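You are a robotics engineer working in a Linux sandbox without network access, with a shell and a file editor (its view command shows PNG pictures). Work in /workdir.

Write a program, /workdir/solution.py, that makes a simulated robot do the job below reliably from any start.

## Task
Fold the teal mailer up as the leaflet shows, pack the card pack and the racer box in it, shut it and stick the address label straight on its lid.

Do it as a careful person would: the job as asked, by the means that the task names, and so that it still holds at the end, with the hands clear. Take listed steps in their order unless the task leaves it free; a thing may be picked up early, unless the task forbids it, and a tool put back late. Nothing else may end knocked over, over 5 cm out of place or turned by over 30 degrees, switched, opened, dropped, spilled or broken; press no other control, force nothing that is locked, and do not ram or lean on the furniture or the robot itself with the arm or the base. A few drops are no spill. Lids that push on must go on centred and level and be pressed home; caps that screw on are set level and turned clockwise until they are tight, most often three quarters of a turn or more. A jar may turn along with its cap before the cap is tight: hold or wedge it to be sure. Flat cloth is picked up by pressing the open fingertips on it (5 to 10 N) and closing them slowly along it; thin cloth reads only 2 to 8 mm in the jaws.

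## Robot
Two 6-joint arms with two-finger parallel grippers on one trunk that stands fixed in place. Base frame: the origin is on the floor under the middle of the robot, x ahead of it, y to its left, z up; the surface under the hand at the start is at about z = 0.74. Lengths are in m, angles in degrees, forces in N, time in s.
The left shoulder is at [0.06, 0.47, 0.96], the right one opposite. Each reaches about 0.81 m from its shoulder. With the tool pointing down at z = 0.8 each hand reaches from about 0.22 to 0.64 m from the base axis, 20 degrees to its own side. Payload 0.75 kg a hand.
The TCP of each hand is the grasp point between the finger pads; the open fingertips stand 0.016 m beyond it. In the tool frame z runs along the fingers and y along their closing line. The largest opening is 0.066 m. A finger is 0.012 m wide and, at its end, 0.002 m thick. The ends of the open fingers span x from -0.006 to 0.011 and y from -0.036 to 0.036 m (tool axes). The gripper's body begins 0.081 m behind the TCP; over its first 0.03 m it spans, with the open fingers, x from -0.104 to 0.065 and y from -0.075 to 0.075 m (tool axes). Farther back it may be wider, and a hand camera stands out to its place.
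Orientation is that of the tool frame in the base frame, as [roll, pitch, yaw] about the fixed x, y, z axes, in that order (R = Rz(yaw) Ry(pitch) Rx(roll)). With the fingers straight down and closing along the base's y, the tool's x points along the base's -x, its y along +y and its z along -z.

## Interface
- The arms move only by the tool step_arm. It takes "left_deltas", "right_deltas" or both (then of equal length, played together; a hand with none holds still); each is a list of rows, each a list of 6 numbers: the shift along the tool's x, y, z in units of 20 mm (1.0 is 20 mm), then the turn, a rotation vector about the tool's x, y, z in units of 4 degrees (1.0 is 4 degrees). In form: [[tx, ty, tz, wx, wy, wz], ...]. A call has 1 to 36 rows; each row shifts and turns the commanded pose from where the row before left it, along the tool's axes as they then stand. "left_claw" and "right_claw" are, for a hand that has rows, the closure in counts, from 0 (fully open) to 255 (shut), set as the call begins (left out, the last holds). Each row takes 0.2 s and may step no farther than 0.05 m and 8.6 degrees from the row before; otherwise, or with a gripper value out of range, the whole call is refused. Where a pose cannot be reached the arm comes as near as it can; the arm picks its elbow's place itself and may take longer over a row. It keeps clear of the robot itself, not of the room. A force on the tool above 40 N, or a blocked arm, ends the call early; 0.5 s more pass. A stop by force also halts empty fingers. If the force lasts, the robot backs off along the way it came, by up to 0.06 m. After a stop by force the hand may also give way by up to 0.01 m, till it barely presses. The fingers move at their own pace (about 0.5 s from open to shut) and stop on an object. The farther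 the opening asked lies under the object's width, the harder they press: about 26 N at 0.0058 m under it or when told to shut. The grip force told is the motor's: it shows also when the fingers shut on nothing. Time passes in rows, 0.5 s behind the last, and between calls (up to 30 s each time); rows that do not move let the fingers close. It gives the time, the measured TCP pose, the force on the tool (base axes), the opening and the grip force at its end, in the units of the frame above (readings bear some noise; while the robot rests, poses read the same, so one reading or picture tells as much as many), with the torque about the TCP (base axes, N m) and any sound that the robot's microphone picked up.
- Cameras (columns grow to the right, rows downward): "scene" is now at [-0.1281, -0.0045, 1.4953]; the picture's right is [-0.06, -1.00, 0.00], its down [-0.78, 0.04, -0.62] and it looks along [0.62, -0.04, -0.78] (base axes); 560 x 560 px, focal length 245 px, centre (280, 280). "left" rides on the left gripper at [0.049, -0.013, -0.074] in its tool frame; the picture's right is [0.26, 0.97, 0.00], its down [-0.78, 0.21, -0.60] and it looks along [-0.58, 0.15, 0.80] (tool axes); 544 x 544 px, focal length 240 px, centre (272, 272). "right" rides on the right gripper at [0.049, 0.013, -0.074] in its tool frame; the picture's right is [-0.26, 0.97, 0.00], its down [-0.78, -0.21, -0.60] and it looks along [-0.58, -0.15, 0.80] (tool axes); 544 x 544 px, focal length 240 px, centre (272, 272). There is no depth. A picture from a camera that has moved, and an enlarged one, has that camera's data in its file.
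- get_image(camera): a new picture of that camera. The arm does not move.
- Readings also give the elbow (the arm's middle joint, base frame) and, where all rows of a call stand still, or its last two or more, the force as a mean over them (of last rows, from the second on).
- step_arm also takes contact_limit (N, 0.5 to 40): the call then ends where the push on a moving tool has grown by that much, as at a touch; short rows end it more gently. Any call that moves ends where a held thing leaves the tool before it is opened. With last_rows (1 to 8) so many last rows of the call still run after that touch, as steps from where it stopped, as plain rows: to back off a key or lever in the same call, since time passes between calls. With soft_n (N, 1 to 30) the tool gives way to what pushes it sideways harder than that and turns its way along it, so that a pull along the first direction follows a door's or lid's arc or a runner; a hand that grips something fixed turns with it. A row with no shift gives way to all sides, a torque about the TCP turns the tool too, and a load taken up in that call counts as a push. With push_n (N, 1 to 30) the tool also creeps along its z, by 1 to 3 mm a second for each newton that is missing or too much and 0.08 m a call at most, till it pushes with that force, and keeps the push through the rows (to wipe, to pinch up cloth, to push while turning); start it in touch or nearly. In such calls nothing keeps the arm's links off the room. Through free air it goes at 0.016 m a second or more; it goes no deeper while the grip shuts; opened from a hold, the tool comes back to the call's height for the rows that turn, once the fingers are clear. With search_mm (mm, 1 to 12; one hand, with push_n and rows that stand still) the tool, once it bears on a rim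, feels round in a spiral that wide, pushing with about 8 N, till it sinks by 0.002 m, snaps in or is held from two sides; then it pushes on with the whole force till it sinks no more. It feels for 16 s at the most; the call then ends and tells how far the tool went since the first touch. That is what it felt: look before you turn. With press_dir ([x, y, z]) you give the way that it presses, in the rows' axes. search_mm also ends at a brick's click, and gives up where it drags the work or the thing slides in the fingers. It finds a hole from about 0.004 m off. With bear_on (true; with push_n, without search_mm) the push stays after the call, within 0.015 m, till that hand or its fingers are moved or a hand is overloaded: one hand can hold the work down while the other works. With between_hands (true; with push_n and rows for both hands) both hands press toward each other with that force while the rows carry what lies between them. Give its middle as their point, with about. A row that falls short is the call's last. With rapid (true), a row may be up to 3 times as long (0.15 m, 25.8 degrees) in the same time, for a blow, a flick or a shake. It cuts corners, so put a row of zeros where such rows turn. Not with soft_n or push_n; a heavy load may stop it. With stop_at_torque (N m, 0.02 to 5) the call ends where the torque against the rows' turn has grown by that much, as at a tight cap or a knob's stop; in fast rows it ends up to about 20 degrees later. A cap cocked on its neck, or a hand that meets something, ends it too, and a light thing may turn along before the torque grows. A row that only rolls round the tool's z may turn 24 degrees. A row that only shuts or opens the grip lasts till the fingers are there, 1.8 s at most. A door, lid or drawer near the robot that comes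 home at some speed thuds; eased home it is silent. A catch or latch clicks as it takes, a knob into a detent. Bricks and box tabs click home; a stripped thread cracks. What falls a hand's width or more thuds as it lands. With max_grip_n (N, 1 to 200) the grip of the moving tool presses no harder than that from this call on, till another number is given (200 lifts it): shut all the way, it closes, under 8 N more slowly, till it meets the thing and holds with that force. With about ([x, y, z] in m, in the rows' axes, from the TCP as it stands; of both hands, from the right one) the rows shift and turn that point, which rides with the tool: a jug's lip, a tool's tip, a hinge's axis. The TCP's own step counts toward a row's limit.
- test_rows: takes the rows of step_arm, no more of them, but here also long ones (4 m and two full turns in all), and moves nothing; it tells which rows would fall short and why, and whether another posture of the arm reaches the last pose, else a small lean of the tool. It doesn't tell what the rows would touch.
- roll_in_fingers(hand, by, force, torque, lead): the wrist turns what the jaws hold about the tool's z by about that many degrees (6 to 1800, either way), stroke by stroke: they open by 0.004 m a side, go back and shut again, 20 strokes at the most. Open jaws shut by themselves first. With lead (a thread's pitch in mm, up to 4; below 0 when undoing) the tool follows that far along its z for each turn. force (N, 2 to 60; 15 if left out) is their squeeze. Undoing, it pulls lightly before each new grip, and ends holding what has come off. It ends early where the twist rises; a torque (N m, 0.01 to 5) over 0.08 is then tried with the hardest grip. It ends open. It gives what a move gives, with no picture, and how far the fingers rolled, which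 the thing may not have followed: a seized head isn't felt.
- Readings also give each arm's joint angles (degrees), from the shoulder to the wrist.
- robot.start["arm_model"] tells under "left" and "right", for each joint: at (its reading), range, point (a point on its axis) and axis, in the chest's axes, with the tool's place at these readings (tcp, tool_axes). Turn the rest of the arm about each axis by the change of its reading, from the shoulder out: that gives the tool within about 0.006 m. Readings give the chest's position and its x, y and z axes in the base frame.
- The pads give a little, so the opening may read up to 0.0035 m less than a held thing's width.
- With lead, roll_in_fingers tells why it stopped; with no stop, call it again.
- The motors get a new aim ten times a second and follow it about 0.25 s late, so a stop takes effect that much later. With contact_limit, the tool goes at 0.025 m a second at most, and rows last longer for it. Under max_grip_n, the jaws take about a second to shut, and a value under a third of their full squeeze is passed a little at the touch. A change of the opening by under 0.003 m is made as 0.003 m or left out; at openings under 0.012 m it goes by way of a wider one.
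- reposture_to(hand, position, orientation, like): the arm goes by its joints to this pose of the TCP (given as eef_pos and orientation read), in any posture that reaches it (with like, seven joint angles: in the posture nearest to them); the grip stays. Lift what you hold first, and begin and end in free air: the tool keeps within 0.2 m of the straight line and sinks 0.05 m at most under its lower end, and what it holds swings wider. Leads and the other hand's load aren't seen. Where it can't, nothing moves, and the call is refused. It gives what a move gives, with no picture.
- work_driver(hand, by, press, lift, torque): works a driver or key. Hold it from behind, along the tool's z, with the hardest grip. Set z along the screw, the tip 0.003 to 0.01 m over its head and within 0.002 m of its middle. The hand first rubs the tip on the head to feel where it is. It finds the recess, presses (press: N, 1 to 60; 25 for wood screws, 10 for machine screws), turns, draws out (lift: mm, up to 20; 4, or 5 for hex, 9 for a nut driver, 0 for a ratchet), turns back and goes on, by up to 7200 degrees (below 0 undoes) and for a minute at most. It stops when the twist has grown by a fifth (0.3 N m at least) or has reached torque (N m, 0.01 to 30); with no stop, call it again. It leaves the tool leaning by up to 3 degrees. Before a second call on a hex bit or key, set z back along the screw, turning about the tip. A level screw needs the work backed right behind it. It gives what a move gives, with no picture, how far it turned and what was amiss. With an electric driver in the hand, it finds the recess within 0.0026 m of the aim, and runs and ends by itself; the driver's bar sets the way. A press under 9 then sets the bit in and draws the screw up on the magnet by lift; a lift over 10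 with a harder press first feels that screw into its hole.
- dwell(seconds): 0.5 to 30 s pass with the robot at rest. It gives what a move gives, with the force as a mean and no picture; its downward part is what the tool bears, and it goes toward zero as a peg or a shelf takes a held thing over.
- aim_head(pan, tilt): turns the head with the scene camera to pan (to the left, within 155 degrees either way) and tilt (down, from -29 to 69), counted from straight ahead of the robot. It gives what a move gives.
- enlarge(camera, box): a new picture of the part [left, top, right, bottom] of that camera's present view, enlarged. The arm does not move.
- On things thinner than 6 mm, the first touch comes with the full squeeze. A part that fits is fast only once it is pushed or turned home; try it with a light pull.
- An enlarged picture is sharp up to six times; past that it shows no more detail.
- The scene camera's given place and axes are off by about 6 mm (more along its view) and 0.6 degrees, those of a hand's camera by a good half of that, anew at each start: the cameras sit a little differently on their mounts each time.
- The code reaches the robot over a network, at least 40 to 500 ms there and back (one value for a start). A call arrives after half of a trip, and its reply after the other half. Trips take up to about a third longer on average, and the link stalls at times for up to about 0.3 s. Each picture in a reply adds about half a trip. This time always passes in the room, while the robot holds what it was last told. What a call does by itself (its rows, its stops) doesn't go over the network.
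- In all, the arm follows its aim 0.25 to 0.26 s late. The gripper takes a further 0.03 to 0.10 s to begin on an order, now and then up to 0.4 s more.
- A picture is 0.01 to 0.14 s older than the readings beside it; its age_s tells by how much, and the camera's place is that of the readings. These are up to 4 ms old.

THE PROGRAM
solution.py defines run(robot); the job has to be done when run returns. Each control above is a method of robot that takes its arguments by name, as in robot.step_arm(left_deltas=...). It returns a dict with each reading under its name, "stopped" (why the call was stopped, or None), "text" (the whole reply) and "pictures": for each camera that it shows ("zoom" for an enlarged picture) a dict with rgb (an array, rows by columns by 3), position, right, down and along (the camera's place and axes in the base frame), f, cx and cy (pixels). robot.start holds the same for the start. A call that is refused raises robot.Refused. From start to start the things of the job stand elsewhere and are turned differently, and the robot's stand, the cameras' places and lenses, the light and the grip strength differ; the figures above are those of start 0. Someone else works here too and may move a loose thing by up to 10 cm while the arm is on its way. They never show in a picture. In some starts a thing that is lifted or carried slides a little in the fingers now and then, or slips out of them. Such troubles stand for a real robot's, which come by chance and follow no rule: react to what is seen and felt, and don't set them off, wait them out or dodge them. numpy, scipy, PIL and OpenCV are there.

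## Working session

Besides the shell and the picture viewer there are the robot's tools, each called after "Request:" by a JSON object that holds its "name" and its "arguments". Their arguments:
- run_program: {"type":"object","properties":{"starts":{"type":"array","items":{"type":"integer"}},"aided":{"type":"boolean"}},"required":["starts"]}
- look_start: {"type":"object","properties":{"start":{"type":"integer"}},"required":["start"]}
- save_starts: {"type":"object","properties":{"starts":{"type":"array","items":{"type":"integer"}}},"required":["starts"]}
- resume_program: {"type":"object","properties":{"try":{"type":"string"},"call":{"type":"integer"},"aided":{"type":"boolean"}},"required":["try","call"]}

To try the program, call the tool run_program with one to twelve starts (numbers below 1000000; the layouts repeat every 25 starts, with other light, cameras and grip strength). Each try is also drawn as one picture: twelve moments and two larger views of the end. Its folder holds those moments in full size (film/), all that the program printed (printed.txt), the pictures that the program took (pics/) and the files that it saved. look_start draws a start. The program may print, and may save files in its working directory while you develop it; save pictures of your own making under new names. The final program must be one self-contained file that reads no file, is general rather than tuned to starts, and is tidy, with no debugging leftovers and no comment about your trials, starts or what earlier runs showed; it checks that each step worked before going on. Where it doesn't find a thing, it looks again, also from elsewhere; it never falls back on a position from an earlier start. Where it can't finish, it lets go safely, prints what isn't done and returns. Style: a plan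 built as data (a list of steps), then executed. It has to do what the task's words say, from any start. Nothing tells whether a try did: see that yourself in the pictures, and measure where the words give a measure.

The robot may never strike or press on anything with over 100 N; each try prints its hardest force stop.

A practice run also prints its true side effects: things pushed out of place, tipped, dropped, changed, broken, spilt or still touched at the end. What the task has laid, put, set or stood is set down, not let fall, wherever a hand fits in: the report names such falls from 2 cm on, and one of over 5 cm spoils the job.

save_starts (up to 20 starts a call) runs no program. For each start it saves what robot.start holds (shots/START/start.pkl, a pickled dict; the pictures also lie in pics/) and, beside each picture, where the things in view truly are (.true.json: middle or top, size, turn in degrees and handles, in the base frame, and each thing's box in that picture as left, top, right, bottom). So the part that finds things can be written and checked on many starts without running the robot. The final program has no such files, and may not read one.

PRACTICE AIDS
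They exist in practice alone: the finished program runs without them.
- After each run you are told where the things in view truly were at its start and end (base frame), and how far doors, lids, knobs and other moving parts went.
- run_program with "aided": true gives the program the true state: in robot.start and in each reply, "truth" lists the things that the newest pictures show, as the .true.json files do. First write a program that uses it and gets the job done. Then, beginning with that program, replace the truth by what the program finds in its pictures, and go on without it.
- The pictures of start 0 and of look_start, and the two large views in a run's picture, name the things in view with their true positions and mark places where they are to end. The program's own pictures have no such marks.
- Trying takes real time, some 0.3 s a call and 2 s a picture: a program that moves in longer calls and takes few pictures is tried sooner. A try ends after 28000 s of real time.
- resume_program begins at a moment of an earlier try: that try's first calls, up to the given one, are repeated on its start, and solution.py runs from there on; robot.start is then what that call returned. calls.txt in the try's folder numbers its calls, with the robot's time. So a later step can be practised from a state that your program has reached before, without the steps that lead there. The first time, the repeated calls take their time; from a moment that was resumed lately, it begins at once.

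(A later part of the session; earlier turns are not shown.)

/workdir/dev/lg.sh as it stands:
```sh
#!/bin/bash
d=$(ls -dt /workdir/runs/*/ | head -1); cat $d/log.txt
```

```bash
cd /workdir/src; cat s4b_label.py s5_plan.py d0_dev.py mk.py lg.sh
```

```text
# ---------------------------------------------------------------- the label

STAND = (178.0, 833.0)              # how far forwards and how far up the robot's own base plate reaches
GRIPPER_BODY = np.array([(x, y, z) for xs, ys, zs in (((-24, 24), (-50, 0, 50), (-57,)), ((-22, 22), (-75, 0, 75), (-97, -122)),
                                                      ((62,), (0, 26), (-88, -112)))
                         for x, y, z in itertools.product(xs, ys, zs)])
LID_TOP = 67.5


class Pinch:
    """A way to take the label's free end from its left (1) or right (-1), the hand swung, leant and twisted so."""

    def __init__(self, side, swing, lean, twist):
        self.side = side
        self.axes = (turn(EX, side * twist) @ turn(EY, lean) @ turn(EZ, side * (90 + swing))
                     @ np.column_stack([side * EY, -side * EZ, -EX]))
        self.depth = 5 + 10 * np.tan(np.radians(twist))
        self.opening = min((self.depth + 10) / cos(twist), OPEN)

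    def tip(self, label, out, level, width):
        """Pose of the hand with its lower finger this far out from the label's middle line, at this level."""
        return finger(label.frame[:3, :3] @ self.axes, carry(label.frame, (-32, self.side * out, level)), -EZ, width)

    def path(self, label):
        beside = self.tip(label, 38, -self.depth, self.opening)
        return [drawn_back(beside, 120), beside, self.tip(label, 19, -self.depth, self.opening), self.tip(label, 10, 120, 0)]

    def clearance(self, label):
        points = np.vstack([carry(tip, GRIPPER_BODY) for tip in self.path(label)])
        return (points[:, ::2] - STAND).max(1).min()

    def grasp(self):
        """Pose of the hand in the frame of the label once that has sprung flat between the fingers."""
        up = self.axes[:, 1] * np.sign(self.axes[2, 1])
        return pose(turn(np.cross(up, EZ), np.degrees(np.arccos(up[2]))) @ self.axes, (-32, 14 * self.side, 0))


PINCHES = [Pinch(-1, 0, 15, 55), Pinch(1, 0, 15, 55), Pinch(1, -15, 15, 55), Pinch(-1, -15, 22, 65), Pinch(1, -15, 22, 65)]


def see_label(job):
    rough = job.elsewhere(lambda: find_label(job.rig.picture('scene')))
    stencil = Stencil(job.rig.close_up(rough.middle, 190), LABEL, on_dark=True)
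    job.label = fit_block(rough, [stencil], ON_THE_FLAT)[0]
    job.seen_thing(LABEL, job.label)  # dev


def take_label(job):
    """Hook one finger under the end that stands out from the feeder, close the fingers and peel the label off."""
    rig, arm = job.rig, job.rig.arm['right']
    see_label(job)
    for pinch in sorted(PINCHES, key=lambda pinch: -min(pinch.clearance(job.label), 12)):
        if rig.enter('right', pinch.path(job.label)) and rig.allows('right', pinch.path(job.label)):
            break
    else:
        raise Setback('the label is out of reach')
    note('pinch', PINCHES.index(pinch), arm.flipped, [round(p.clearance(job.label)) for p in PINCHES])  # dev
    rig.move({'right': drawn_back(pinch.path(job.label)[1], 35)}, width={'right': pinch.opening}, free=True)
    rig.settle('right')
    label, match = fit_block(job.label, [Stencil(rig.picture('right'), LABEL, on_dark=True)], ON_THE_FLAT, 2)
    job.seen_thing(LABEL, label, match, gap(label.frame, job.label.frame))  # dev
    if match < 0.4 or gap(label.frame, job.label.frame)[0] > 12:
        raise Moved('the label has been moved')
    rig.move({'right': pinch.path(label)[1:3]}, stride=6, free=True)
    job.snap('right')  # dev
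    rig.move({'right': pinch.tip(label, 18, 2, pinch.opening)}, stride=5)
    for width in pinch.opening * vec(0.6, 0.3, 0):
        rig.move({'right': pinch.tip(label, 18, 3, width)}, width={'right': width}, rest=2)
    job.snap('right')  # dev
    rig.move({'right': pinch.tip(label, 10, 55, 0)}, stride=4)
    rig.move({'right': pinch.tip(label, 10, 120, 0)}, stride=10)
    job.snap('right')  # dev
    job.grasp = pose(turn(EZ, 90 + 90 * pinch.side)) @ pinch.grasp()
    job.park('right')


def measure_grasp(job):
    """See how the label lies between the fingers. It droops a little, which does not count."""
    guess = Block(job.rig.arm['right'].tip @ inv(job.grasp), SIZES[LABEL])
    seen, match = fit_block(guess, [Stencil(job.rig.close_up(guess.middle, 190), LABEL)], np.eye(6)[[0, 1, 3, 5]])
    offset = inv(guess.frame) @ seen.frame
    job.seen_thing(LABEL, seen, match, offset[:3, 3], np.degrees(rotvec_of(offset)))  # dev
    if match < 0.4:
        job.grasp = None
        raise Setback('the label is not in the fingers')
    job.grasp = inv(pose(turn(EZ, yaw_of(offset)), (*offset[:2, 3], 0))) @ job.grasp


def lay_label(job):
    """Set the label's left edge on the lid, lower the rest, pin it with the other hand and let go."""
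    rig, home = job.rig, job.mailer.frame @ shift(1, 0, LID_TOP)

    def tilted(angle, x=0.0, y=0.0, z=0.0):
        return home @ shift(x, y, z) @ about(29.5 * EY, EX, -angle) @ job.grasp

    if not rig.enter('right', [tilted(35, z=120), tilted(35, x=-25), tilted(30, y=-35, z=-14)]):
        raise Setback('the lid is out of reach')
    for height in (25, 12):
        rig.move({'right': tilted(35, x=-height, z=height)}, free=True)
        rig.settle('right')
        measure_grasp(job)
    job.check()
    rig.move({'right': tilted(35, z=10)}, free=True)
    rig.settle('right')
    low = tilted(30, y=-5, z=-14)
    rig.move({'right': [tilted(35), low]}, stride=3)
    job.snap('right')  # dev
    job.grasp = None
    thumb = pose(job.axes(0, 25, 180), carry(home, (5, 17, 0)))
    rig.travel({'left': drawn_back(thumb, 70)}, {'left': 0})
    job.press('left', thumb, 6)
    opened = finger(low[:3, :3], low[:3, 3], -EZ, 14)
    rig.move({'right': opened}, width={'right': 14}, rest=3)
    rig.move({'right': shift(*-30 * home[:3, 1]) @ opened}, stride=4)
    job.leave('right', 'left', back=60)


def label_on_lid(job):
    """The label's pose in the mailer's frame, or None if it is not on the lid."""
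    guess = Block(job.mailer.frame @ shift(1, 0, LID_TOP), SIZES[LABEL])
    seen, match = fit_block(guess, [Stencil(job.rig.close_up(guess.middle, 230), LABEL)], ON_THE_FLAT)
    job.seen_thing(LABEL, seen, match)  # dev
    return inv(job.mailer.frame) @ seen.frame if match > 0.5 else None


def press_label(job):
    """Dab the whole label down with the fingertips."""
    frame = job.mailer.frame @ label_on_lid(job)
    dabs = [(pose(frame[:3, :3] @ attitude(0, 0, 180), carry(frame, (x, 0, -0.5))), width)
            for width, xs in ((16, (12, 35, -12, -35)), (48, (-35, -12, 12, 35))) for x in xs]
    job.approach('left', dabs[0][0], 60, dabs[0][1])
    for tip, width in dabs:
        job.press('left', tip, 4, width)
        job.rig.move({'left': raised(tip, 6)}, stride=6)
    job.leave('left', back=60)
    job.finished.add('label')


# ---------------------------------------------------------------- getting ready

def find_blank(job):
    """Park the hands, find the flat mailer and learn from it how the head's camera really sits."""
    rig = job.rig
    job.park(*HANDS)
    rig.call('aim_head', pan=GAZES[-1][0], tilt=GAZES[-1][1])
    blank = job.elsewhere(lambda: find_flat(rig.picture('scene')))
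    picture = rig.close_up(carry(blank.frame, (80, 0, 0)), 620)
    blank = refine(blank, [picture], [], (20, 12, 7, 4))
    if fit_camera(blank, picture, (6, 4, 3)) is None:
        raise Setback('the flat mailer is not seen well')
    rig.correct_head(picture.camera)
    job.mailer = blank


def measure_arm(job, hand):
    try:
        calibrate_arm(job.rig, hand, job.mailer)
    finally:
        job.park(hand)
        picture = job.rig.close_up(carry(job.mailer.frame, (80, 0, 0)), 700)
        before, job.mailer = job.mailer, refine(climb(rove(job.mailer, [picture]), [picture]), [picture], [])
    if gap(before.frame, job.mailer.frame)[0] > 2:
        raise Moved('the mailer has been moved')
    job.finished.add(f'{hand} arm')


def survey(job):
    """Measure from the arms' own origin from now on, and choose where on the table each part of the work is done."""
    rig, middle = job.rig, job.mailer.frame[:3, 3]
    drift = np.mean([middle - carry(arm.base, middle) for arm in rig.arm.values()], 0)[:2]
    for arm in rig.arm.values():
        arm.base, arm.goal = shift(*drift) @ arm.base, shift(*drift) @ arm.goal
    rig.correct_head(shift(*drift) @ rig.view.camera)
    job.mailer = job.mailer.changed((*drift, 0))
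    see_label(job)
    job.obstacles = [(outline_of(feeder_corners(job.label)), 50), (job.elsewhere(lambda: find_board(rig.picture('scene'))), 20)]
    feeder, board = job.obstacles[0][0][:, 1].max(), job.obstacles[1][0][:, 1].min()
    flat = max(min(0, board - 245), min(feeder + 245, (feeder + board) / 2))
    left = min(flat, max(board - 265, feeder + 245, -100))
    job.places = {'back ear': vec(297, flat, -flat / 9), 'back wall': vec(395, flat, 0), 'front wall': vec(415, flat, -12),
                  'left side': vec(385, left, 0), 'right side': vec(380, np.clip(feeder + 395, flat, 140), 0),
                  'packing': vec(392, np.clip(board - 240, -10, 20), 0), 'lid': vec(392, 20, 0)}
    note('survey', drift, feeder, board, [int(p[1]) for p in job.places.values()])  # dev


# ---------------------------------------------------------------- the plan

class Step:
    """One item of the plan.

    done(job, attempts) tells whether it holds, and act(job, attempts) tries to bring that about once the steps that
    it needs hold. folds gives the angles at which it should leave creases, or None if the mailer is not to be looked at.
    """

    def __init__(self, name, act, done, folds=(), needs=(), tries=4):
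        self.name, self.act, self.done, self.needs, self.tries = name, act, done, needs, tries
        self.folds = None if folds is None else dict(folds)


def doing(action, *arguments):
    return lambda job, attempts: action(job, *arguments)


def noted(mark):
    return lambda job, attempts: mark in job.finished


def folded(least, *creases):
    return lambda job, attempts: all(job.mailer.angles[name] >= least - 2 * attempts for name in creases)


def placed(work):
    def done(job, attempts):
        miss = job.mailer.place - job.places[work]
        slack = max(1.0 if job.mailer.angles['front wall'] > 60 else 1.35, attempts / 3)
        return norm(miss[:2]) < 9 * slack and abs(miss[2]) < 3.5 * slack

    return Step(f'slide the mailer into place for the {work}', lambda job, attempts: slide(job, job.places[work]), done, tries=12)


def handle(end, place):
    ear = f'left {end} ear'
    return Step(f'raise the {ear} as a handle', doing(raise_handle, end),
                lambda job, attempts: job.mailer.angles[ear] > 30 or job.mailer.angles[f'{end} wall'] > 30,
                {ear: 55}, [place], 6)


def wall(end, angle, seconds, rest, least, needs):
    return Step(f'fold the {end} wall', lambda job, attempts: crease_wall(job, end, min(angle + 3 * attempts, 164), seconds),
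                folded(least, f'{end} wall'), {f'{end} wall': rest, f'left {end} ear': 3}, needs)


def side(hand, place):
    ears = [f'{hand} {end} ear' for end in END]
    tuck_in = Step(f'fold the {hand} ears in', doing(fold_ears, hand), folded(74, *ears), dict.fromkeys(ears, 86), [place])
    roll = Step(f'roll the {hand} side wall over the ears till its tabs click', doing(fold_side, hand),
                lambda job, attempts: job.mailer.angles[f'{hand} outer wall'] > 82 and (job.clicks[hand] >= 2 or attempts >= 4),
                dict.fromkeys(['front wall', 'back wall', *ears, *(f'{hand} {part}' for part in SIDE_PARTS)], 90),
                [tuck_in, place], 6)
    return Step(f'press the {hand} side wall home', doing(press_side, hand),
                lambda job, attempts: f'{hand} side' in job.finished and job.mailer.angles[f'{hand} outer wall'] > 82, needs=[roll])


def build_plan():
    far, askew, front = placed('back ear'), placed('front wall'), placed('lid')
    wings = [Step(f'fold the {hand} wing of the lid', doing(fold_wing, hand), folded(82, f'{hand} wing'),
                  {f'{hand} wing': 88}, [front]) for hand in HANDS]
    tuck = Step('fold the tuck flap', doing(crease_tuck, 116, 1), folded(42, 'tuck flap'), {'tuck flap': 60}, [front])
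    shut = Step('shut the lid', doing(shut_lid), folded(85, 'lid'), {'lid': 90, 'tuck flap': 90}, [tuck, *wings, front])
    take = Step('take the label off its feeder', doing(take_label), lambda job, attempts: job.grasp is not None, None)
    return [
        Step('find the flat mailer', doing(find_blank), lambda job, attempts: job.mailer is not None, None),
        *(Step(f'measure the {hand} arm', doing(measure_arm, hand), noted(f'{hand} arm'), None) for hand in HANDS),
        Step('find the board and the feeder', doing(survey), lambda job, attempts: bool(job.places)),
        wall('back', 130, 3, 60, 40, [handle('back', far), far]),
        wall('back', 158, 10, 91, 85, [placed('back wall')]),
        wall('front', 158, 10, 91, 85, [handle('front', askew), askew]),
        *(side(hand, placed(f'{hand} side')) for hand in HANDS),
        *(Step(f'pack the {name}', doing(pack, name), partial(is_packed, name=name), needs=[placed('packing')], tries=6)
          for name in BERTHS),
        shut,
        Step('lay the label on the lid', doing(lay_label), lambda job, attempts: label_on_lid(job) is not None, needs=[shut, take]),
        Step('press the label down', doing(press_label), noted('label')),
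    ]


def achieve(job, step):
    """Work at a step till it holds. An attempt that is given up because a thing was moved counts for little."""
    attempts = 0.0
    while not step.done(job, int(attempts)):
        if attempts >= step.tries:
            raise Stuck(f'could not {step.name}')
        for need in step.needs:
            achieve(job, need)
        job.begin(step, attempts)  # dev
        folds = step.folds
        try:
            step.act(job, int(attempts))
            attempts += 1
        except Setback as setback:
            print(f'{step.name}: {setback}')
            note('SETBACK', setback)  # dev
            job.recover()
            attempts += 0.25 if isinstance(setback, Moved) else 1
        if folds is not None:
            job.look(folds)


def run(robot):
    job, plan = Job(robot), build_plan()
    for index, step in enumerate(plan):
        try:
            achieve(job, step)
        except (Setback, Stuck) as trouble:
            job.recover()
            print(f'Stopped: {trouble}. Not done:', '; '.join(step.name for step in plan[index:]))
            return
    print('The mailer is folded, packed, shut and labelled.')


# ---- dev layer
import pickle, os, time
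np.set_printoptions(precision=2, suppress=True, linewidth=220)
LOG = open('log.txt', 'w') if not os.environ.get('OFFLINE') else None
def note(*a): print(*a, file=LOG, flush=True)
def short(n): return ''.join(x[0] for x in n.split())
class Spy:
    def __init__(s, robot, n=0):
        s._r = robot; s.start = robot.start; s.Refused = robot.Refused; s.n = n; s.truth = {}; s.now = {}; s.fresh = set(); s.eat(robot.start); s.last = robot.start
    def eat(s, r):
        if r.get('truth'):
            s.now = {x['name'].replace('teal mailer ', '').replace('lid wing', 'wing'): x for x in r['truth']}
            for k, x in s.now.items():
                if k in s.truth and k not in PANELS and 'centre' in x and 'centre' in s.truth[k]:
                    d = (vec(*x['centre']) - s.truth[k]['centre']) * 1000
                    if norm(d) > 15 and k != LABEL: note('   jump', s.n, k, d.round(), round(x.get('yaw', 0) - s.truth[k].get('yaw', 0)), 'tilt', x.get('tilt'))
            s.truth.update(s.now); s.fresh |= set(s.now)
    def __getattr__(s, k):
        f = getattr(s._r, k)
        def g(**a):
            s.n += 1; r = f(**a); s.eat(r); s.last = r if 'clock' in r and 'left_eef_pos' in r else s.last
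            if r.get('stopped'): note('STOP', s.n, r['stopped'][:110])
            for kk, v in r.items():
                if not ('times; it has' in kk or kk.startswith(('left_', 'right_', 'chest', 'head', 'left joints', 'right joints', 'stopped')) or kk in ('text', 'clock', 'truth', 'pictures', 'arm_model', 'stops so far', 'taken')): note('NOTE', s.n, kk, ':', v)
            return r
        return g
    def angles(s):
        return ' '.join(f"{short(k)}={x['now']:.0f}" for k, x in s.now.items() if 'now' in x and abs(x['now']) > 1.5)
    def mailer(s):
        m = s.truth['teal mailer']
        return Mailer(m['centre'][0] * 1000, m['centre'][1] * 1000, m['yaw'] + 90, {k: x['now'] for k, x in s.truth.items() if k in PANELS and 'now' in x})
def true_things(t):
    out = {}
    for n, extra in (('card pack', 90), ('racer box', 0), (LABEL, 90)):
        if n in t: x = t[n]; out[n] = Block(on_table(x['centre'][0] * 1000, x['centre'][1] * 1000, x['yaw'] + extra, x['centre'][2] * 1000 - SIZES[n][2] / 2 - TABLE), SIZES[n])
    return out
KINDS = (Arm, Rig, Mailer, Job, Block, Picture)
def plain(o):
    if isinstance(o, Picture): return ('@', 'Picture', dict(camera=o.camera, focal=o.focal, centre=o.centre, rgb=[0] * len(o.rgb)))
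    if isinstance(o, KINDS): return ('@', type(o).__name__, plain({k: v for k, v in o.__dict__.items() if k != 'robot'}))
    if isinstance(o, dict): return {k: plain(v) for k, v in o.items()}
    return o
def full(o):
    if isinstance(o, tuple) and len(o) == 3 and isinstance(o[0], str) and o[0] == '@':
        x = object.__new__(globals()[o[1]]); x.__dict__.update(full(o[2])); return x
    if isinstance(o, dict): return {k: full(v) for k, v in o.items()}
    return o
def save(job):
    r = job.rig.robot; pickle.dump((plain(job), r.n, r.truth), open(f'ck_{r.n}.pkl', 'wb'))
def restore(blob, robot):
    j, n, truth = pickle.loads(blob); job = full(j); job.rig.robot = None
    for a in job.rig.arm.values(): a.__dict__.setdefault('bias', np.zeros(6))
    if robot is not None:
        job.rig.robot = Spy(robot, n); job.rig.robot.truth = truth | job.rig.robot.truth
    return job
def guarded(f):
    def run(robot):
        try: f(restore(CK, robot) if CK else Job(Spy(robot)))
        except Exception:
            import traceback; note("\n".join(l[:170] for l in traceback.format_exc().splitlines() if "^^" not in l and "~~" not in l)[-900:])
    return run
COUNT = {}; MOST = [5]; SNAP = [False]; UNTIL = [99]; T0 = time.time()
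def _snap(job, h, X=None, span=220):
    job.rig.close_up(job.rig.arm[h].tip[:3, 3] if X is None else X, span); R = job.rig.robot
    if X is None and LABEL in R.now: L = R.now[LABEL]; note('  snap', R.n, *[L.get(k) for k in ('centre', 'yaw', 'tilt')], job.rig.arm[h].tip[:3, 3].round(), job.rig.arm[h].force.round())
def _say(job, h='right', panel='floor', outward=EZ):
    R = job.rig.robot; a = job.rig.arm[h]
    if SNAP[0]:
        job.snap(h, carry(job.mailer.frame, (0, 0, 60)), 420); m = R.mailer(); t = a.tip; t = t @ shift(0, np.sign(t[:3, 1] @ outward) * a.width / 2, 0)
        note('  say', R.n, f"{R.angles()} at {(m.place).round()} tip {carry(inv(m.frames()[list(PANELS).index(panel)]),t[:3,3]).round(1)} F {a.force.round()} w {a.width:.1f}")
def _begin(job, step, attempts):
    R = job.rig.robot; COUNT[step.name] = COUNT.get(step.name, 0) + 1
    if COUNT[step.name] > (MOST[0] if 'slide' not in step.name else 12): raise Stuck('dev limit')
    save(job); note(f'== {R.n} t{R.last.get("clock"):.0f} r{time.time()-T0:.0f} {step.name} #{attempts}')
def _seen(job, pictures, m):
    R = job.rig.robot
    if pictures: pickle.dump(dict(cams=[p.camera for p in pictures], job=plain(job), seen=m and plain(m), truth=R.truth), open(f'look_{R.n}.pkl', 'wb'))
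    if m is None: return
    t = R.mailer() if 'teal mailer' in R.truth else m
    note('look' if pictures else ' glance', R.n, m.place.round(), (m.place - t.place).round(), ' '.join(f"{short(k)}={v:.0f}" + (f"/{t.angles[k]:.0f}" if k in R.fresh and abs(v - t.angles[k]) > 2.5 else '' if k in R.fresh else '?') for k, v in m.angles.items() if (abs(v) > 4 or abs(t.angles[k]) > 4) and (v != 90 or k in R.fresh and abs(t.angles[k] - 90) > 5)))
    R.fresh = set()
def _seen_thing(job, name, b, *more):
    R = job.rig.robot; t = true_things(R.truth).get(name, b); drift = (job.mailer.place - R.mailer().place) if 'teal mailer' in R.truth else vec(0, 0, 0)
    note('  thing', R.n, name[:5], b.frame[:3, 3].round(), round(yaw_of(b.frame)), 'err', ((b.frame - t.frame)[:3, 3] - (*drift[:2], 0)).round(1), round(wrap(yaw_of(b.frame) - yaw_of(t.frame) - drift[2], 180), 1), *[np.round(x, 2) for x in more])
Job.say, Job.snap, Job.begin, Job.seen, Job.seen_thing = _say, _snap, _begin, _seen, _seen_thing
@guarded
def run(job):
    plan = build_plan()
    for job.index in range(getattr(job, 'index', 0), min(len(plan), UNTIL[0])):
        try: achieve(job, plan[job.index])
        except (Setback, Stuck) as trouble:
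            note('GAVE UP', trouble); job.recover(); return
    save(job); note('DONE', job.rig.robot.n, job.rig.robot.last.get('clock'), round(time.time() - T0))
#!/usr/bin/env python3
# mk.py [extra code or file] [run call]  -> solution.py
import sys,glob,base64,pickle,py_compile,os
os.chdir('/workdir/src')
s=''.join(open(f).read() for f in sorted(glob.glob('s[0-9]*.py')))+open('d0_dev.py').read()
if len(sys.argv)>2:
    d=sorted(glob.glob(f'/workdir/runs/{sys.argv[2]}*'))[0]; b=open(f'{d}/ck_{sys.argv[3]}.pkl','rb').read()
    s+=f"import base64\nCK=base64.b64decode({base64.b64encode(b)!r})\n"; print('resume',os.path.basename(d),'call',pickle.loads(b)[1])
else: s+="CK=None\n"
x=sys.argv[1] if len(sys.argv)>1 else ''
open('/workdir/solution.py','w').write(s+(open(x).read() if x.endswith('.py') else x+'\n')); py_compile.compile('/workdir/solution.py',doraise=True); print('built')
#!/bin/bash
# lg.sh RUN [from] [to] : compact log
f=$(ls -d /workdir/runs/$1*|head -1)/log.txt
awk -v a=${2:-0} -v b=${3:-99999} '/^== /{on=($2>=a && $2<b)} on' $f | grep -vE "${F:-quality|  check}" | cut -c1-${W:-170} | sed -E 's/\.([] ])/\1/g; s/ +/ /g; s/\[ /[/g; s/ \]/]/g'
```

```bash
cd /workdir/src; cat s2_model.py s2b_track.py
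```

```text
# ---------------------------------------------------------------- the mailer and how it is seen

CARD = 3.0


class Panel:
    """A convex piece of card, hinged to its parent along the side from its last corner to its first."""

    def __init__(self, parent, corners, creases=()):
        self.parent = parent
        self.corners = np.array(corners, float)
        sides = np.roll(self.corners, -1, 0) - self.corners
        normals = np.column_stack([sides[:, 1], -sides[:, 0]]) / norm(sides, axis=1)[:, None]
        self.normals = normals * np.sign(normals[0] @ (self.corners[0] - self.corners.mean(0)))
        self.bounds = (self.normals * self.corners).sum(1)
        self.hinge = np.r_[self.corners[0], CARD / 2]
        self.axis = np.cross(EZ, np.r_[self.normals[-1], 0])
        marks = [(*(self.corners[i] + side * share), *self.normals[i], i not in creases and i != len(sides) - 1)
                 for i, side in enumerate(sides) if norm(side) > 8
                 for share in np.linspace(0, 1, int(norm(side) / 5) + 3)[1:-1]]
        self.marks = np.array(marks)            # points on the outline: place, outward normal, whether it is cut


def mailer_panels():
    def whole(half):
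        return half + [(x, -y) for x, y in reversed(half)]

    panels = {
        'floor': Panel(None, whole([(-56.5, 93.2), (56.5, 93.2)]), (0, 1, 2)),
        'front wall': Panel('floor', whole([(-56.5, 90), (-121.4, 90)]), (0, 2)),
        'back wall': Panel('floor', whole([(56.5, 90), (121.4, 90)]), (0, 1, 2)),
        'lid': Panel('back wall', whole([(121.4, 82), (231.4, 82)]), (0, 1, 2)),
        'tuck flap': Panel('lid', whole([(231.4, 77.4), (273, 77.4), (281.3, 74.3), (287.1, 68.6), (291.3, 57)])),
    }
    ear = [(60, 90), (60.4, 138.3), (63, 142.5), (103.8, 142.5), (117.8, 116.3), (119.6, 90)]
    wing = [(125.8, 82), (127.1, 93), (132.2, 104), (140.1, 114), (153.1, 125.8), (171, 138.2), (206.1, 138.2),
            (225.5, 82)]
    for hand, side in SIDE.items():
        for name, parent, corners, creases in (
                ('front ear', 'front wall', [(-x, y) for x, y in ear], ()),
                ('back ear', 'back wall', ear, ()),
                ('outer wall', 'floor', [(-57.9, 93.2), (-57.9, 158.2), (57.9, 158.2), (57.9, 93.2)], (1,)),
                ('wall top', f'{hand} outer wall', [(-54, 158.2), (-54, 165), (54, 165), (54, 158.2)], (1,)),
                ('inner wall', f'{hand} wall top', [(-54, 165), (-50.9, 228.7), (50.9, 228.7), (54, 165)], ()),
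                ('wing', 'lid', wing, ())):
            panels[f'{hand} {name}'] = Panel(parent, [(x, y * side) for x, y in corners], creases)
    return panels


PANELS = mailer_panels()


class Mailer:
    """Where the mailer lies and how far each of its creases is folded."""

    def __init__(self, x, y, yaw, angles=None):
        self.place = vec(x, y, yaw)
        self.angles = dict.fromkeys(PANELS, 0.0) | (angles or {})

    @property
    def frame(self):
        return on_table(*self.place)

    def changed(self, move=(0, 0, 0), angles=None):
        return Mailer(*(self.place + move), self.angles | (angles or {}))

    def frames(self):
        frames = {None: self.frame}
        for name, panel in PANELS.items():
            frames[name] = frames[panel.parent] @ about(panel.hinge, panel.axis, self.angles[name])
        return np.array([frames[name] for name in PANELS])

    def spot(self, panel, point):
        """Where a point, given as it lies on the flat blank, has gone with its panel."""
        return carry(self.frames()[list(PANELS).index(panel)], point)

    def holds(self, point):
        return (np.abs(carry(inv(self.frame), point)[:2]) < (56, 86)).all()

    def footprint(self):
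        """Corners of each panel in the world."""
        return [carry(frame, np.c_[panel.corners, np.zeros(len(panel.corners))])
                for frame, panel in zip(self.frames(), PANELS.values())]

    def depth(self, eye, rays):
        """How many ray lengths from the eye each ray meets a face of the card."""
        nearest = np.full(len(rays), np.inf)
        for frame, panel in zip(self.frames(), PANELS.values()):
            origin, way = (eye - frame[:3, 3]) @ frame[:3, :3], rays @ frame[:3, :3]
            reach = (CARD * (origin[2] > 0) - origin[2]) / np.where(np.abs(way[:, 2]) < 1e-9, 1e-9, way[:, 2])
            spots = origin[:2] + way[:, :2] * reach[:, None]
            inside = (spots @ panel.normals.T < panel.bounds + 0.3).all(1) & (reach > 0)
            nearest = np.where(inside, np.minimum(nearest, reach), nearest)
        return nearest


class Outline:
    """The points of a mailer's outline that a picture should show as an edge of its teal faces."""

    def __init__(self, mailer, picture, only=None):
        self.picture = picture
        eye, frames, rows = picture.camera[:3, 3], mailer.frames(), []
        for i, (name, panel) in enumerate(PANELS.items()):
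            local = carry(inv(frames[i]), eye)
            if (only is None or name in only) and abs(local[2]) > 0.12 * norm(local - panel.hinge):
                level = CARD * (local[2] > 0)
                rows += [(i, x, y, level, nx, ny, 0, cut) for x, y, nx, ny, cut in panel.marks]
        rows = np.array(rows).reshape(-1, 8)
        self.panel, self.local = rows[:, 0].astype(int), rows[:, 1:4]
        points = self.points(frames)
        outward = np.einsum('nij,nj->ni', frames[self.panel, :3, :3], rows[:, 4:7])
        along = np.einsum('nij,nj->ni', frames[self.panel, :3, :3], np.cross(EZ, rows[:, 4:7]))
        pixels = picture.pixels(points)
        tangent = picture.pixels(points + along) - pixels
        normal = np.column_stack([tangent[:, 1], -tangent[:, 0]]) / (norm(tangent, axis=1)[:, None] + 1e-9)
        normal *= np.sign((normal * (picture.pixels(points + outward) - pixels)).sum(1))[:, None]
        distance = carry(inv(picture.camera), points)[:, 2]
        beyond = [picture.rays(pixels + normal * (least + past * picture.focal / np.maximum(distance, 20))[:, None])
                  for least, past in ((0.2, 0.5), (1, 1.2), (2, 2.5))]
        depths = mailer.depth(eye, np.vstack([points - eye, *beyond])).reshape(4, -1)
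        unhidden = depths[0] > 1 - 1.5 / np.maximum(distance, 5)
        edge_on_view = (rows[:, 7] > 0) & (((eye - points) * outward).sum(1) > 0.35 * norm(eye - points, axis=1))
        keep = (distance > 25) & unhidden & (np.isinf(depths[1:]).all(0) | edge_on_view & (depths[1:3] > distance + 2).all(0))
        keep &= ((pixels > 6) & (pixels < vec(*picture.teal.shape[::-1]) - 6)).all(1)
        self.panel, self.local, self.normal, self.expected = self.panel[keep], self.local[keep], normal[keep], pixels[keep]

    def points(self, frames):
        return np.einsum('nij,nj->ni', frames[self.panel, :3, :3], self.local) + frames[self.panel, :3, 3]

    def search(self, reach):
        """Look across the outline, this many pixels either way, for the place where the teal ends."""
        steps = np.arange(-reach - 3, reach + 3.1, 0.5)
        line = self.expected[:, None] + self.normal[:, None] * steps[:, None]
        teal, tint, light = (Picture.sample(layer, line) for layer in
                             (self.picture.teal, self.picture.tint, self.picture.light))
        with np.errstate(invalid='ignore'):
            drop = teal[:, 4:-8] - teal[:, 8:-4]
            real = (tint[:, 1:-11] > 0.2) & (drop > 0.3 * teal[:, 1:-11]) & (light[:, 11:-1] > 0.45 * light[:, 1:-11])
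        score = np.where(real, drop, 0) * (1 - 0.4 * np.abs(steps[6:-6]) / reach)
        best, each = score.argmax(1), np.arange(len(score))
        window = np.stack([teal[each, best + k] for k in range(2, 11)], 1)
        share = np.clip((window - window[:, -1:]) / (window[:, :1] - window[:, -1:] + 1e-6), 0, 1)
        offset = steps[best + 2] + (share.sum(1) - 0.5) * 0.5
        self.found = (score[each, best] > 7) & np.isfinite(offset)
        self.seen = self.expected + self.normal * np.nan_to_num(offset)[:, None]
        return self

    def misfit(self, frames, camera=None):
        pixels = self.picture.pixels(self.points(frames), camera)
        return ((pixels - self.seen) * self.normal).sum(1)[self.found]


def robust_fit(residuals, count, scale, prior=None, rounds=3):
    """A few reweighted Gauss-Newton rounds from zero. Returns the values and their information matrix."""
    x = np.zeros(count)
    pull = np.diag(1 / np.asarray(prior if prior is not None else [1e3] * count, float) ** 2)
    base = residuals(x)
    jacobian = np.column_stack([(residuals(step * 0.01) - base) / 0.01 for step in np.eye(count)])
    for _ in range(rounds):
        now = residuals(x)
        weighted = jacobian.T / (scale ** 2 + now ** 2)
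        information = weighted @ jacobian
        x = x - np.linalg.solve(information + pull, weighted @ now + pull @ x)
    return x, information


def find_flat(picture):
    """Search the whole table top in a picture for the flat blank."""
    cell, size = 4.0, 161
    x, y = np.meshgrid(np.arange(-150, 900, cell), np.arange(-700, 700, cell), indexing='ij')
    tint = Picture.sample(picture.tint, picture.pixels(np.stack([x, y, np.full_like(x, TABLE + CARD)], -1)))
    light = Picture.sample(picture.light, picture.pixels(np.stack([x, y, np.full_like(x, TABLE + CARD)], -1)))
    evidence = (np.nan_to_num(tint) > 0.25) * 1.0 - ((np.nan_to_num(tint) < 0.12) & (np.nan_to_num(light) > 90))
    best = (-np.inf, None)
    for yaw in range(-180, 180, 3):
        shape = np.zeros((size, size), np.uint8)
        for corners in Mailer(0, 0, yaw).footprint():
            cv2.fillConvexPoly(shape, np.round(corners[:, 1::-1] / cell + size // 2).astype(np.int32), 1)
        score = cv2.matchTemplate(evidence.astype(np.float32), shape.astype(np.float32), cv2.TM_CCORR) / shape.sum()
        i, j = np.unravel_index(score.argmax(), score.shape)
        if score[i, j] > best[0]:
            best = (score[i, j], Mailer(x[i + size // 2, 0], y[0, j + size // 2], yaw))
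    if best[0] < 0.4:
        raise Setback('the flat mailer is not in view')
    return best[1]


def fit_camera(mailer, picture, reaches=(30, 20, 12, 6, 4, 3)):
    """Move the picture's camera to where the known mailer says it was. Returns the information on that pose."""
    frames = mailer.frames()
    for reach in reaches:
        outline = Outline(mailer, picture).search(reach)
        if outline.found.sum() < 40:
            return None
        x, information = robust_fit(lambda x: outline.misfit(frames, picture.camera @ nudge(x)), 6,
                                    max(0.4, reach / 5), [20, 20, 20, 5, 5, 5])
        picture.camera = picture.camera @ nudge(x)
    close = np.abs(outline.misfit(frames)) < 0.8
    return information if close.sum() > 60 and close.mean() > 0.75 else None


SIDE_PARTS = ('outer wall', 'wall top', 'inner wall')
HIDDEN_PARTS = ('front ear', 'back ear', 'wall top', 'inner wall')


def with_descendants(name):
    return [name] + [each for child, panel in PANELS.items() if panel.parent == name for each in with_descendants(child)]


def cover(mailer, pictures):
    """By how many pixels teal outweighs plain background where the pictures should show the mailer."""
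    footprint, total = mailer.footprint(), 0.0
    ends = np.cumsum([len(corners) for corners in footprint])
    for picture in pictures:
        mask = np.zeros(picture.evidence.shape, np.uint8)
        pixels = (np.clip(picture.pixels(np.vstack(footprint)), -2000, 2000) * 8).astype(np.int32)
        for corners in np.split(pixels, ends[:-1]):
            cv2.fillConvexPoly(mask, corners, 1, shift=4)
        total += 4 * np.vdot(mask, picture.evidence)
    return total


def agreement(mailer, pictures, only=None):
    """How many points of the outline are seen where they should be, less a share of those that are not."""
    frames, total = mailer.frames(), 0.0
    for picture in pictures:
        outline = Outline(mailer, picture, only).search(4)
        total += np.exp(-(outline.misfit(frames) / 2.5) ** 2).sum() - 0.3 * len(outline.found)
    return total


def climb(mailer, pictures):
    """Shift and turn the mailer, in ever smaller steps, onto the teal in the pictures."""
    score = cover(mailer, pictures)
    for size in (32, 16, 8, 4, 2):
        for _ in range(12):
            others = [mailer.changed(way * step) for way in (1, -1) for step in np.diag([size, size, size / 3])]
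            scores = [cover(other, pictures) for other in others]
            if max(scores) <= score:
                break
            mailer, score = others[np.argmax(scores)], max(scores)
    return mailer


def scan_crease(mailer, pictures, name, closely):
    """Try a crease at all angles. It stays near its present one unless the pictures speak for another."""
    now = mailer.angles[name]
    angles = np.r_[now + vec(0, -2, 2, -5, 5), np.arange(-30, 93 if name == 'lid' else 125, 4 if closely else 8)]
    others = [mailer.changed(angles={name: angle}) for angle in angles]
    scores = vec(*(cover(other, pictures) for other in others))
    scores += (60 if closely else 400) * np.exp(-((angles - now) / 8) ** 2)
    if closely:
        for i in np.flatnonzero(scores > scores.max() - 1000):
            scores[i] += 40 * (agreement(others[i], pictures, with_descendants(name)) + 100)
    return others[scores.argmax()]


def scan_side(mailer, pictures, hand):
    """Try the three creases of a side flap together."""
    names = [f'{hand} {part}' for part in SIDE_PARTS]
    others = [mailer] + [mailer.changed(angles=dict(zip(names, angles)))
                         for angles in itertools.product(range(0, 91, 15), range(0, 91, 18), range(0, 109, 18))]
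    scores = vec(*(cover(other, pictures) for other in others))
    scores[0] += 400
    return others[scores.argmax()]


def refine(mailer, pictures, creases, reaches=(7, 4, 3)):
    """Fit the mailer's place and these creases to the edges in the pictures."""
    def varied(x):
        return mailer.changed(x[:3], {name: mailer.angles[name] + change for name, change in zip(creases, x[3:])})

    def residuals(x):
        frames = varied(x).frames()
        return np.concatenate([outline.misfit(frames) for outline in outlines])

    for reach in reaches:
        outlines = [Outline(mailer, picture).search(reach) for picture in pictures]
        if sum(outline.found.sum() for outline in outlines) < 40:
            raise Setback('the mailer is not in view')
        mailer = varied(robust_fit(residuals, 3 + len(creases), max(0.8, reach / 4), [8, 8, 3] + [2] * len(creases))[0])
        mailer.angles['lid'] = min(mailer.angles['lid'], 91)
    return mailer


def loose_creases(mailer):
    """The creases that can move: a side wall that stands hides and holds its ears, and they hold the long walls."""
    held = [name for hand in HANDS if mailer.angles[f'{hand} outer wall'] > 80
            for name in ('floor', 'front wall', 'back wall', *(f'{hand} {part}' for part in HIDDEN_PARTS))]
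    held += [f'{hand} wall top' for hand in HANDS if mailer.angles[f'{hand} outer wall'] < 15]
    return [name for name in list(PANELS)[1:] if name not in held]


def track(mailer, pictures, doubtful=()):
    """Find the mailer anew, starting from how it should be. The doubtful creases may be far from that."""
    guess = mailer
    for _ in range(3):
        mailer = before = climb(mailer, pictures)
        for name in loose_creases(mailer):
            mailer = scan_crease(mailer, pictures, name, False)
        for hand in HANDS:
            if 15 < mailer.angles[f'{hand} outer wall'] <= 80 or mailer.angles[f'{hand} outer wall'] < before.angles[f'{hand} outer wall']:
                mailer = scan_side(mailer, pictures, hand)
        if mailer.angles == before.angles:
            break
    mailer = refine(mailer, pictures, loose_creases(mailer))
    for name in loose_creases(mailer):
        if name in doubtful or abs(mailer.angles[name] - guess.angles[name]) > 6:
            mailer = scan_crease(mailer, pictures, name, True)
    return refine(mailer, pictures, loose_creases(mailer))


def quality(mailer, pictures):
    """The share of the outline that is seen where it should be, leaving out what the dark robot hides."""
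    frames, seen, due = mailer.frames(), 0, 1
    for picture in pictures:
        outline = Outline(mailer, picture).search(4)
        inside = outline.expected - 3 * outline.normal
        hidden = (Picture.sample(picture.tint, inside) < 0.2) & (Picture.sample(picture.light, inside) < picture.dim)
        seen, due = seen + (np.abs(outline.misfit(frames)) < 2).sum(), due + (~hidden | outline.found).sum()
    return seen / due


def rove(mailer, pictures):
    """The best of many places round the one where the mailer was."""
    moves = itertools.product(range(-120, 121, 40), range(-120, 121, 40), range(-60, 61, 15))
    return max(map(mailer.changed, moves), key=lambda other: cover(other, pictures))
```

```bash
cd /workdir/src; cat s2c_things.py s3_cal.py; cat ed.py
```

```text
# ---------------------------------------------------------------- the goods and the label

LABEL = 'address label'
SIZES = {'card pack': (90, 56, 18), 'racer box': (95, 40, 22), LABEL: (83, 59, 0)}
HUES = {'card pack': (6, 31), 'racer box': (42, 64)}
FEEDER_TOP, BOARD = 75.0, 9.0
ON_THE_FLAT = np.eye(6)[[0, 1, 5]]


def outline_of(points):
    """The convex outline of points, seen from above."""
    return cv2.convexHull(np.float32(points[:, :2]))[:, 0]


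class Block:
    """A box-shaped thing. Its frame lies in the middle of its underside, with X along its length."""

    def __init__(self, frame, size):
        self.frame, self.size = frame, vec(*size)

    @property
    def middle(self):
        return carry(self.frame, (0, 0, self.size[2] / 2))

    def corners(self, margin=0.0):
        signs = np.array(list(itertools.product((-1, 1), (-1, 1), (0, 1))))
        return carry(self.frame, signs * (*(self.size[:2] / 2 + margin), self.size[2]))


class Stencil:
    """Where a picture has the colour of a thing (1), has some other (-1) or is too dark or screened to tell (0)."""

    def __init__(self, picture, name, screen=None, on_dark=False):
        self.picture = picture
        hue, strength, value = picture.hsv
        if name == LABEL:
            own = (strength < 0.3) & (value > 0.8 * np.percentile(value[strength < 0.3], 99.5))
        else:
            own = (HUES[name][0] < hue) & (hue < HUES[name][1]) & (strength > 0.66) & (value > 0.5 * picture.dim)
        other = (value > picture.dim) | (picture.tint > 0.25) | on_dark
        if screen is not None:
            eye, rays = picture.camera[:3, 3], picture.rays(np.argwhere(own[::4, ::4] | True)[:, ::-1] * 4.0 + 2)
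            level = eye[2] + rays[:, 2] * np.minimum(screen.depth(eye, rays), 1e4)
            high = cv2.resize((level > TABLE + 26).reshape(own[::4, ::4].shape).astype(np.uint8), own.shape[::-1])
            other &= high == 0
        closed = cv2.morphologyEx(own.astype(np.uint8), cv2.MORPH_CLOSE, np.ones((3, 3)))
        contours = cv2.findContours(closed, cv2.RETR_EXTERNAL, cv2.CHAIN_APPROX_SIMPLE)[0]
        self.patches = [cv2.convexHull(contour)[:, 0] for contour in contours if cv2.contourArea(contour) > 20]
        for patch in self.patches if name != LABEL else []:
            cv2.fillConvexPoly(closed, patch, 1)
        own = binary_fill_holes(closed)
        self.all, self.own = (np.pad(np.cumsum(layer, 1), ((0, 0), (1, 0))) for layer in (np.where(own, 1.0, -1.0 * other), 1.0 * own))

    def within(self, sums, points):
        """The total of a layer, given by its running sums, over the patch of the picture that these points span."""
        hull = cv2.convexHull(self.picture.pixels(points).astype(np.float32))[:, 0]
        sides = np.roll(hull, -1, 0) - hull
        x, y = np.moveaxis(hull + sides * np.linspace(0.0125, 0.9875, 40)[:, None, None], 2, 0)
        return map_coordinates(sums, [y - 0.5, np.clip(x, 0, len(sums))], order=1).mean(0) @ sides[:, 1]

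    def match(self, block):
        """The better the colour fills the block's outline, and its top above all, and the less it spills, the higher."""
        corners = block.corners()
        if carry(inv(self.picture.camera), corners)[:, 2].min() < 15:
            return 0.0
        spill = self.within(self.own, block.corners(4)) - self.within(self.own, corners)
        return (self.within(self.all, corners) + self.within(self.all, corners[1::2])) / 2 - spill

    def area(self, block):
        corners = np.clip(self.picture.pixels(block.corners()), 0, len(self.all))
        return cv2.contourArea(cv2.convexHull(corners.astype(np.float32)))

    def guesses(self, size, level):
        """Blocks of this size, lying at this level, that would explain one patch each."""
        eye = self.picture.camera[:3, 3]
        for patch in self.patches:
            rays = self.picture.rays(patch + 0.5)
            spots = eye + rays * (TABLE + level + 0.7 * size[2] - eye[2]) / np.minimum(rays[:, 2:], -0.05)
            (x, y), sides, angle = cv2.minAreaRect(spots[:, :2].astype(np.float32))
            if 0.45 < max(sides) / size[0] < 1.6 and 0.4 < min(sides) / (size[1] + size[2] / 2) < 1.7 and 150 < x < 750:
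                for yaw in (angle, angle + 90):
                    yield Block(on_table(x, y, wrap(yaw, 180), level), size)

    def red_share(self, block):
        hue, strength, _ = self.picture.hsv
        mask = np.zeros(hue.shape, np.uint8)
        cv2.fillConvexPoly(mask, cv2.convexHull(self.picture.pixels(block.corners()).astype(np.int32)), 1)
        return (mask * (np.abs(wrap(hue)) < 20) * (strength > 0.6)).sum() / (mask.sum() + 1)


def fit_block(block, stencils, freedoms, step=4.0):
    """Move a block in these ways till it matches the pictures best. Returns it and how well it matches."""
    def varied(x):
        return Block(block.frame @ nudge(x @ freedoms), block.size)

    area = 1 + sum(stencil.area(block) for stencil in stencils)
    x = np.zeros(len(freedoms))
    for size in (step, step / 4):
        result = minimize(lambda x: -sum(stencil.match(varied(x)) for stencil in stencils) / area, x, method='Nelder-Mead',
                          options={'initial_simplex': x + np.vstack([0 * x, size * np.eye(len(x))]), 'xatol': 0.1, 'fatol': 1})
        x = result.x
    return varied(x), -result.fun


def find_goods(name, pictures, mailer):
    """Search two or more pictures for one of the goods, which may lie flat or on its side."""
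    length, width, height = SIZES[name]
    stencils = [Stencil(picture, name, mailer) for picture in pictures]
    best, most = None, 0.25
    for shape, level in ((SIZES[name], BOARD), ((length, height, width), 0)):
        for guess in [guess for stencil in stencils for guess in stencil.guesses(shape, level)]:
            block, match = fit_block(guess, stencils, np.eye(6)[[0, 1, 2, 5]])
            match *= 1 if level else 0.7
            match *= 1 if name != 'racer box' or stencils[0].red_share(block) > 0.04 else 0.5
            if match > most and -8 < block.frame[2, 3] - TABLE < 75:
                best, most = block, match
    if best is None:
        raise Setback(f'the {name} is not in view')
    level = CARD if mailer.holds(best.middle) else BOARD if best.frame[2, 3] > TABLE + 4 else 0
    if abs(best.frame[2, 3] - TABLE - level) < 7:
        best = fit_block(Block(at_level(best.frame, level), best.size), stencils, ON_THE_FLAT, 2)[0]
    best.score = most  # dev
    return best


def feeder_corners(label):
    return carry(label.frame, [(-17.5, 59, 0), (-17.5, -59, 0), (101, -59, 0), (101, 59, 0)])


def find_label(picture):
    """Search a picture for the white label on the dark top of its feeder. Its X points away from its free end."""
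    cell, size = 3.0, 81
    x, y = np.meshgrid(np.arange(30, 690, cell), np.arange(-800, 300, cell), indexing='ij')
    spots = picture.pixels(np.stack([x, y, np.full_like(x, TABLE + FEEDER_TOP)], -1))
    light = np.nan_to_num(Picture.sample(picture.rgb.min(2), spots), nan=picture.dim) / picture.dim
    light = cv2.morphologyEx(np.minimum(light, 2.5).astype(np.float32), cv2.MORPH_CLOSE, np.ones((3, 3)))
    light[np.nan_to_num(Picture.sample(picture.hsv[1], spots)) > 0.55] = 1
    best, most = None, 0.7
    for yaw in range(-90, 91, 6):
        label, shape = Block(on_table(0, 0, yaw), SIZES[LABEL]), np.zeros((size, size), np.float32)
        for corners, sign in ((feeder_corners(label), -1), (label.corners(), 1)):
            cv2.fillConvexPoly(shape, cv2.convexHull(np.round(corners[:, 1::-1] / cell + size // 2).astype(np.int32)), sign)
        shape /= np.where(shape > 0, (shape > 0).sum(), (shape < 0).sum())
        score = cv2.matchTemplate(light, shape, cv2.TM_CCORR)
        i, j = np.unravel_index(score.argmax(), score.shape)
        if score[i, j] > most:
            best, most = Block(on_table(x[i + size // 2, 0], y[0, j + size // 2], yaw, FEEDER_TOP), SIZES[LABEL]), score[i, j]
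    if best is None:
        raise Setback('the label is not in view')
    best.score = most  # dev
    return best


def find_board(picture):
    """The outline on the table of the tan board that the goods lie on."""
    cell = 4.0
    x, y = np.meshgrid(np.arange(150, 750, cell), np.arange(-100, 800, cell), indexing='ij')
    hue, strength, _ = picture.hsv
    tan = ((22 < hue) & (hue < 48) & (0.3 < strength) & (strength < 0.62)).astype(np.float32)
    tan = Picture.sample(tan, picture.pixels(np.stack([x, y, np.full_like(x, TABLE + BOARD)], -1)), 0) > 0.5
    tan = cv2.morphologyEx(tan.astype(np.uint8), cv2.MORPH_OPEN, np.ones((3, 3)))
    patches, sizes = cv2.connectedComponentsWithStats(cv2.morphologyEx(tan, cv2.MORPH_CLOSE, np.ones((5, 5))))[1:3]
    board = (patches > 0) & (sizes[patches, cv2.CC_STAT_AREA] * cell ** 2 > 4000)
    if not board.any():
        raise Setback('the board is not in view')
    return outline_of(np.column_stack([x[board], y[board]]))


# ---------------------------------------------------------------- calibration on the flat blank

FINGER_CORNERS = np.array([(x, y, 16.0) for y in (33.2, -33.2) for x in (8.9, -1.5)])
SURVEY = [(0, 10, 180), (-15, 30, 130), (10, 35, 90), (20, 15, 40), (-25, 10, 20), (-30, 30, 100), (0, 40, 170),
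          (15, 20, 220), (-20, 5, 260), (-30, 15, 190), (0, 5, 110)]


def finger_corners(pictures, mount):
    """Pixels of the corners of the open fingertips, which stay dark while the background changes."""
    brightest = np.max([picture.rgb.max(2) for picture in pictures], 0)
    found = []
    for ends in FINGER_CORNERS.reshape(2, 2, 3):
        a, b, root = pictures[0].pixels([*ends, ends.mean(0) * (1, 1.1, -0.25)], mount)
        left, top = ((a + b) / 2 - 60).astype(int)
        window = cv2.resize(brightest[top:top + 120, left:left + 120], None, fx=4, fy=4, interpolation=cv2.INTER_CUBIC)
        dark = (window < np.percentile(window, (8, 70)).mean()).astype(np.uint8)
        contour = max(cv2.findContours(dark, cv2.RETR_EXTERNAL, cv2.CHAIN_APPROX_NONE)[0], key=cv2.contourArea)
        rim = (contour[:, 0] + 0.5) / 4 + (left, top)
        along = unit(b - a)
        ahead = vec(along[1], -along[0]) * np.sign(vec(along[1], -along[0]) @ (a - root))
        first, second = rim[np.argmax(rim @ (ahead - 0.6 * along))], rim[np.argmax(rim @ (ahead + 0.3 * along))]
        across, back = ((rim - (first + second) / 2) @ np.column_stack([along, -ahead])).T
        lines = []
        for chosen in ((np.abs(across) < 0.3 * norm(b - a)) & (back < 4),
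                       (np.abs(norm(rim - first, axis=1) - 17) < 11) & (back > 3) & (across < 0),
                       (np.abs(norm(rim - second, axis=1) - 17) < 11) & (back > 3) & (across > 0)):
            if chosen.sum() < 10:
                return None
            middle = rim[chosen].mean(0)
            normal = np.linalg.svd(rim[chosen] - middle, full_matrices=False)[2][1]
            lines.append(np.r_[normal, -normal @ middle])
        found += [crossing[:2] / crossing[2] for crossing in np.cross(lines[0], lines[1:])]
    return np.array(found)


def survey_poses(arm, blank):
    """Fingertip poses from which the hand's camera sees the blank at many attitudes."""
    side, middle = SIDE[arm.name], carry(blank.frame, (40, 0, 0))
    for lean_x, lean_y, camera in SURVEY:
        axes = attitude(lean_x, side * lean_y, side * camera)
        gaze = axes @ arm.mount[:3, 2]
        place = middle - 90 * gaze * (1, 1, 0) + (0, 0, 100)
        for back in range(0, 200, 20):
            tip = pose(axes, (np.clip(place[0] - back, 290, 450), place[1] + side * back, place[2]))
            if arm.reaches(shift(20, -side * 20) @ tip) and arm.reaches(tip):
                yield tip
                break


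def fit_arm(arm, views, corners=None):
    """Find the arm's base, joint offsets and camera mount from pictures whose true camera poses are known."""
    spread = np.r_[[15, 15, 5, 0.5, 0.5, 2], [2.5] * 6, [4, 4, 4, 0.4, 0.4, 0.4]]
    pivot = shift(320, 0, TABLE)

    def apply(x):
        arm.base, arm.offsets = pivot @ nudge(x[:6]) @ inv(pivot), np.radians(x[6:12])
        arm.mount = arm.told_mount @ nudge(x[12:])

    def residuals(x):
        apply(x)
        parts = []
        for picture, information in views:
            error = inv(picture.camera) @ arm.true_tool(picture.q) @ arm.mount
            doubt = inv(information + np.eye(6) * 1e-3) + np.diag(vec(0.35, 0.35, 0.35, 0.08, 0.08, 0.08) ** 2)
            parts.append(np.linalg.cholesky(inv(doubt)).T @ np.r_[error[:3, 3], np.degrees(rotvec_of(error))])
        if corners is not None:
            parts.append((views[0][0].pixels(FINGER_CORNERS, arm.mount) - corners).ravel() / 0.6)
        return np.concatenate(parts + [x / spread])

    result = least_squares(residuals, np.zeros(18), x_scale=spread, loss='soft_l1', f_scale=2, max_nfev=15)
    return np.sqrt((residuals(result.x)[:6 * len(views)].reshape(-1, 6) ** 2).mean(1))


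def calibrate_arm(rig, hand, blank):
    arm, pictures, views = rig.arm[hand], [], []
    for tip in list(survey_poses(arm, blank)):
        rig.travel({hand: tip})
        picture = rig.picture(hand)
        pictures.append(picture)
        information = fit_camera(blank, picture, (30, 20, 12, 6, 4, 3) if len(views) > 1 else (45, 35, 25, 18, 12, 6, 4, 3))
        if information is not None:
            views.append((picture, information))
            if len(views) < 4:
                fit_arm(arm, views)
                arm.goal = arm.tip
    if len(views) < 6:
        raise Setback(f'the {hand} camera has seen too little of the mailer')
    corners = finger_corners(pictures, arm.told_mount)
    misfits = fit_arm(arm, views, corners)
    note(hand, len(pictures), misfits.round(1), np.degrees(arm.offsets).round(2), (inv(arm.told_mount) @ arm.mount)[:3, 3].round(1), None if corners is None else np.abs(pictures[0].pixels(FINGER_CORNERS, arm.mount) - corners).max().round(1))  # dev
    arm.goal = arm.tip
    if np.median(misfits) > 2.5:
        raise Setback('the mailer did not lie still')
def sub(f,a,b,n=1):
    s=open(f).read(); assert s.count(a)>=1,(f,a); open(f,'w').write(s.replace(a,b) if n==0 else s.replace(a,b,n))
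def cut(f,a,b,new):
    s=open(f).read(); i=s.index(a); j=s.index(b,i) if b else len(s); open(f,'w').write(s[:i]+new+s[j:])
```

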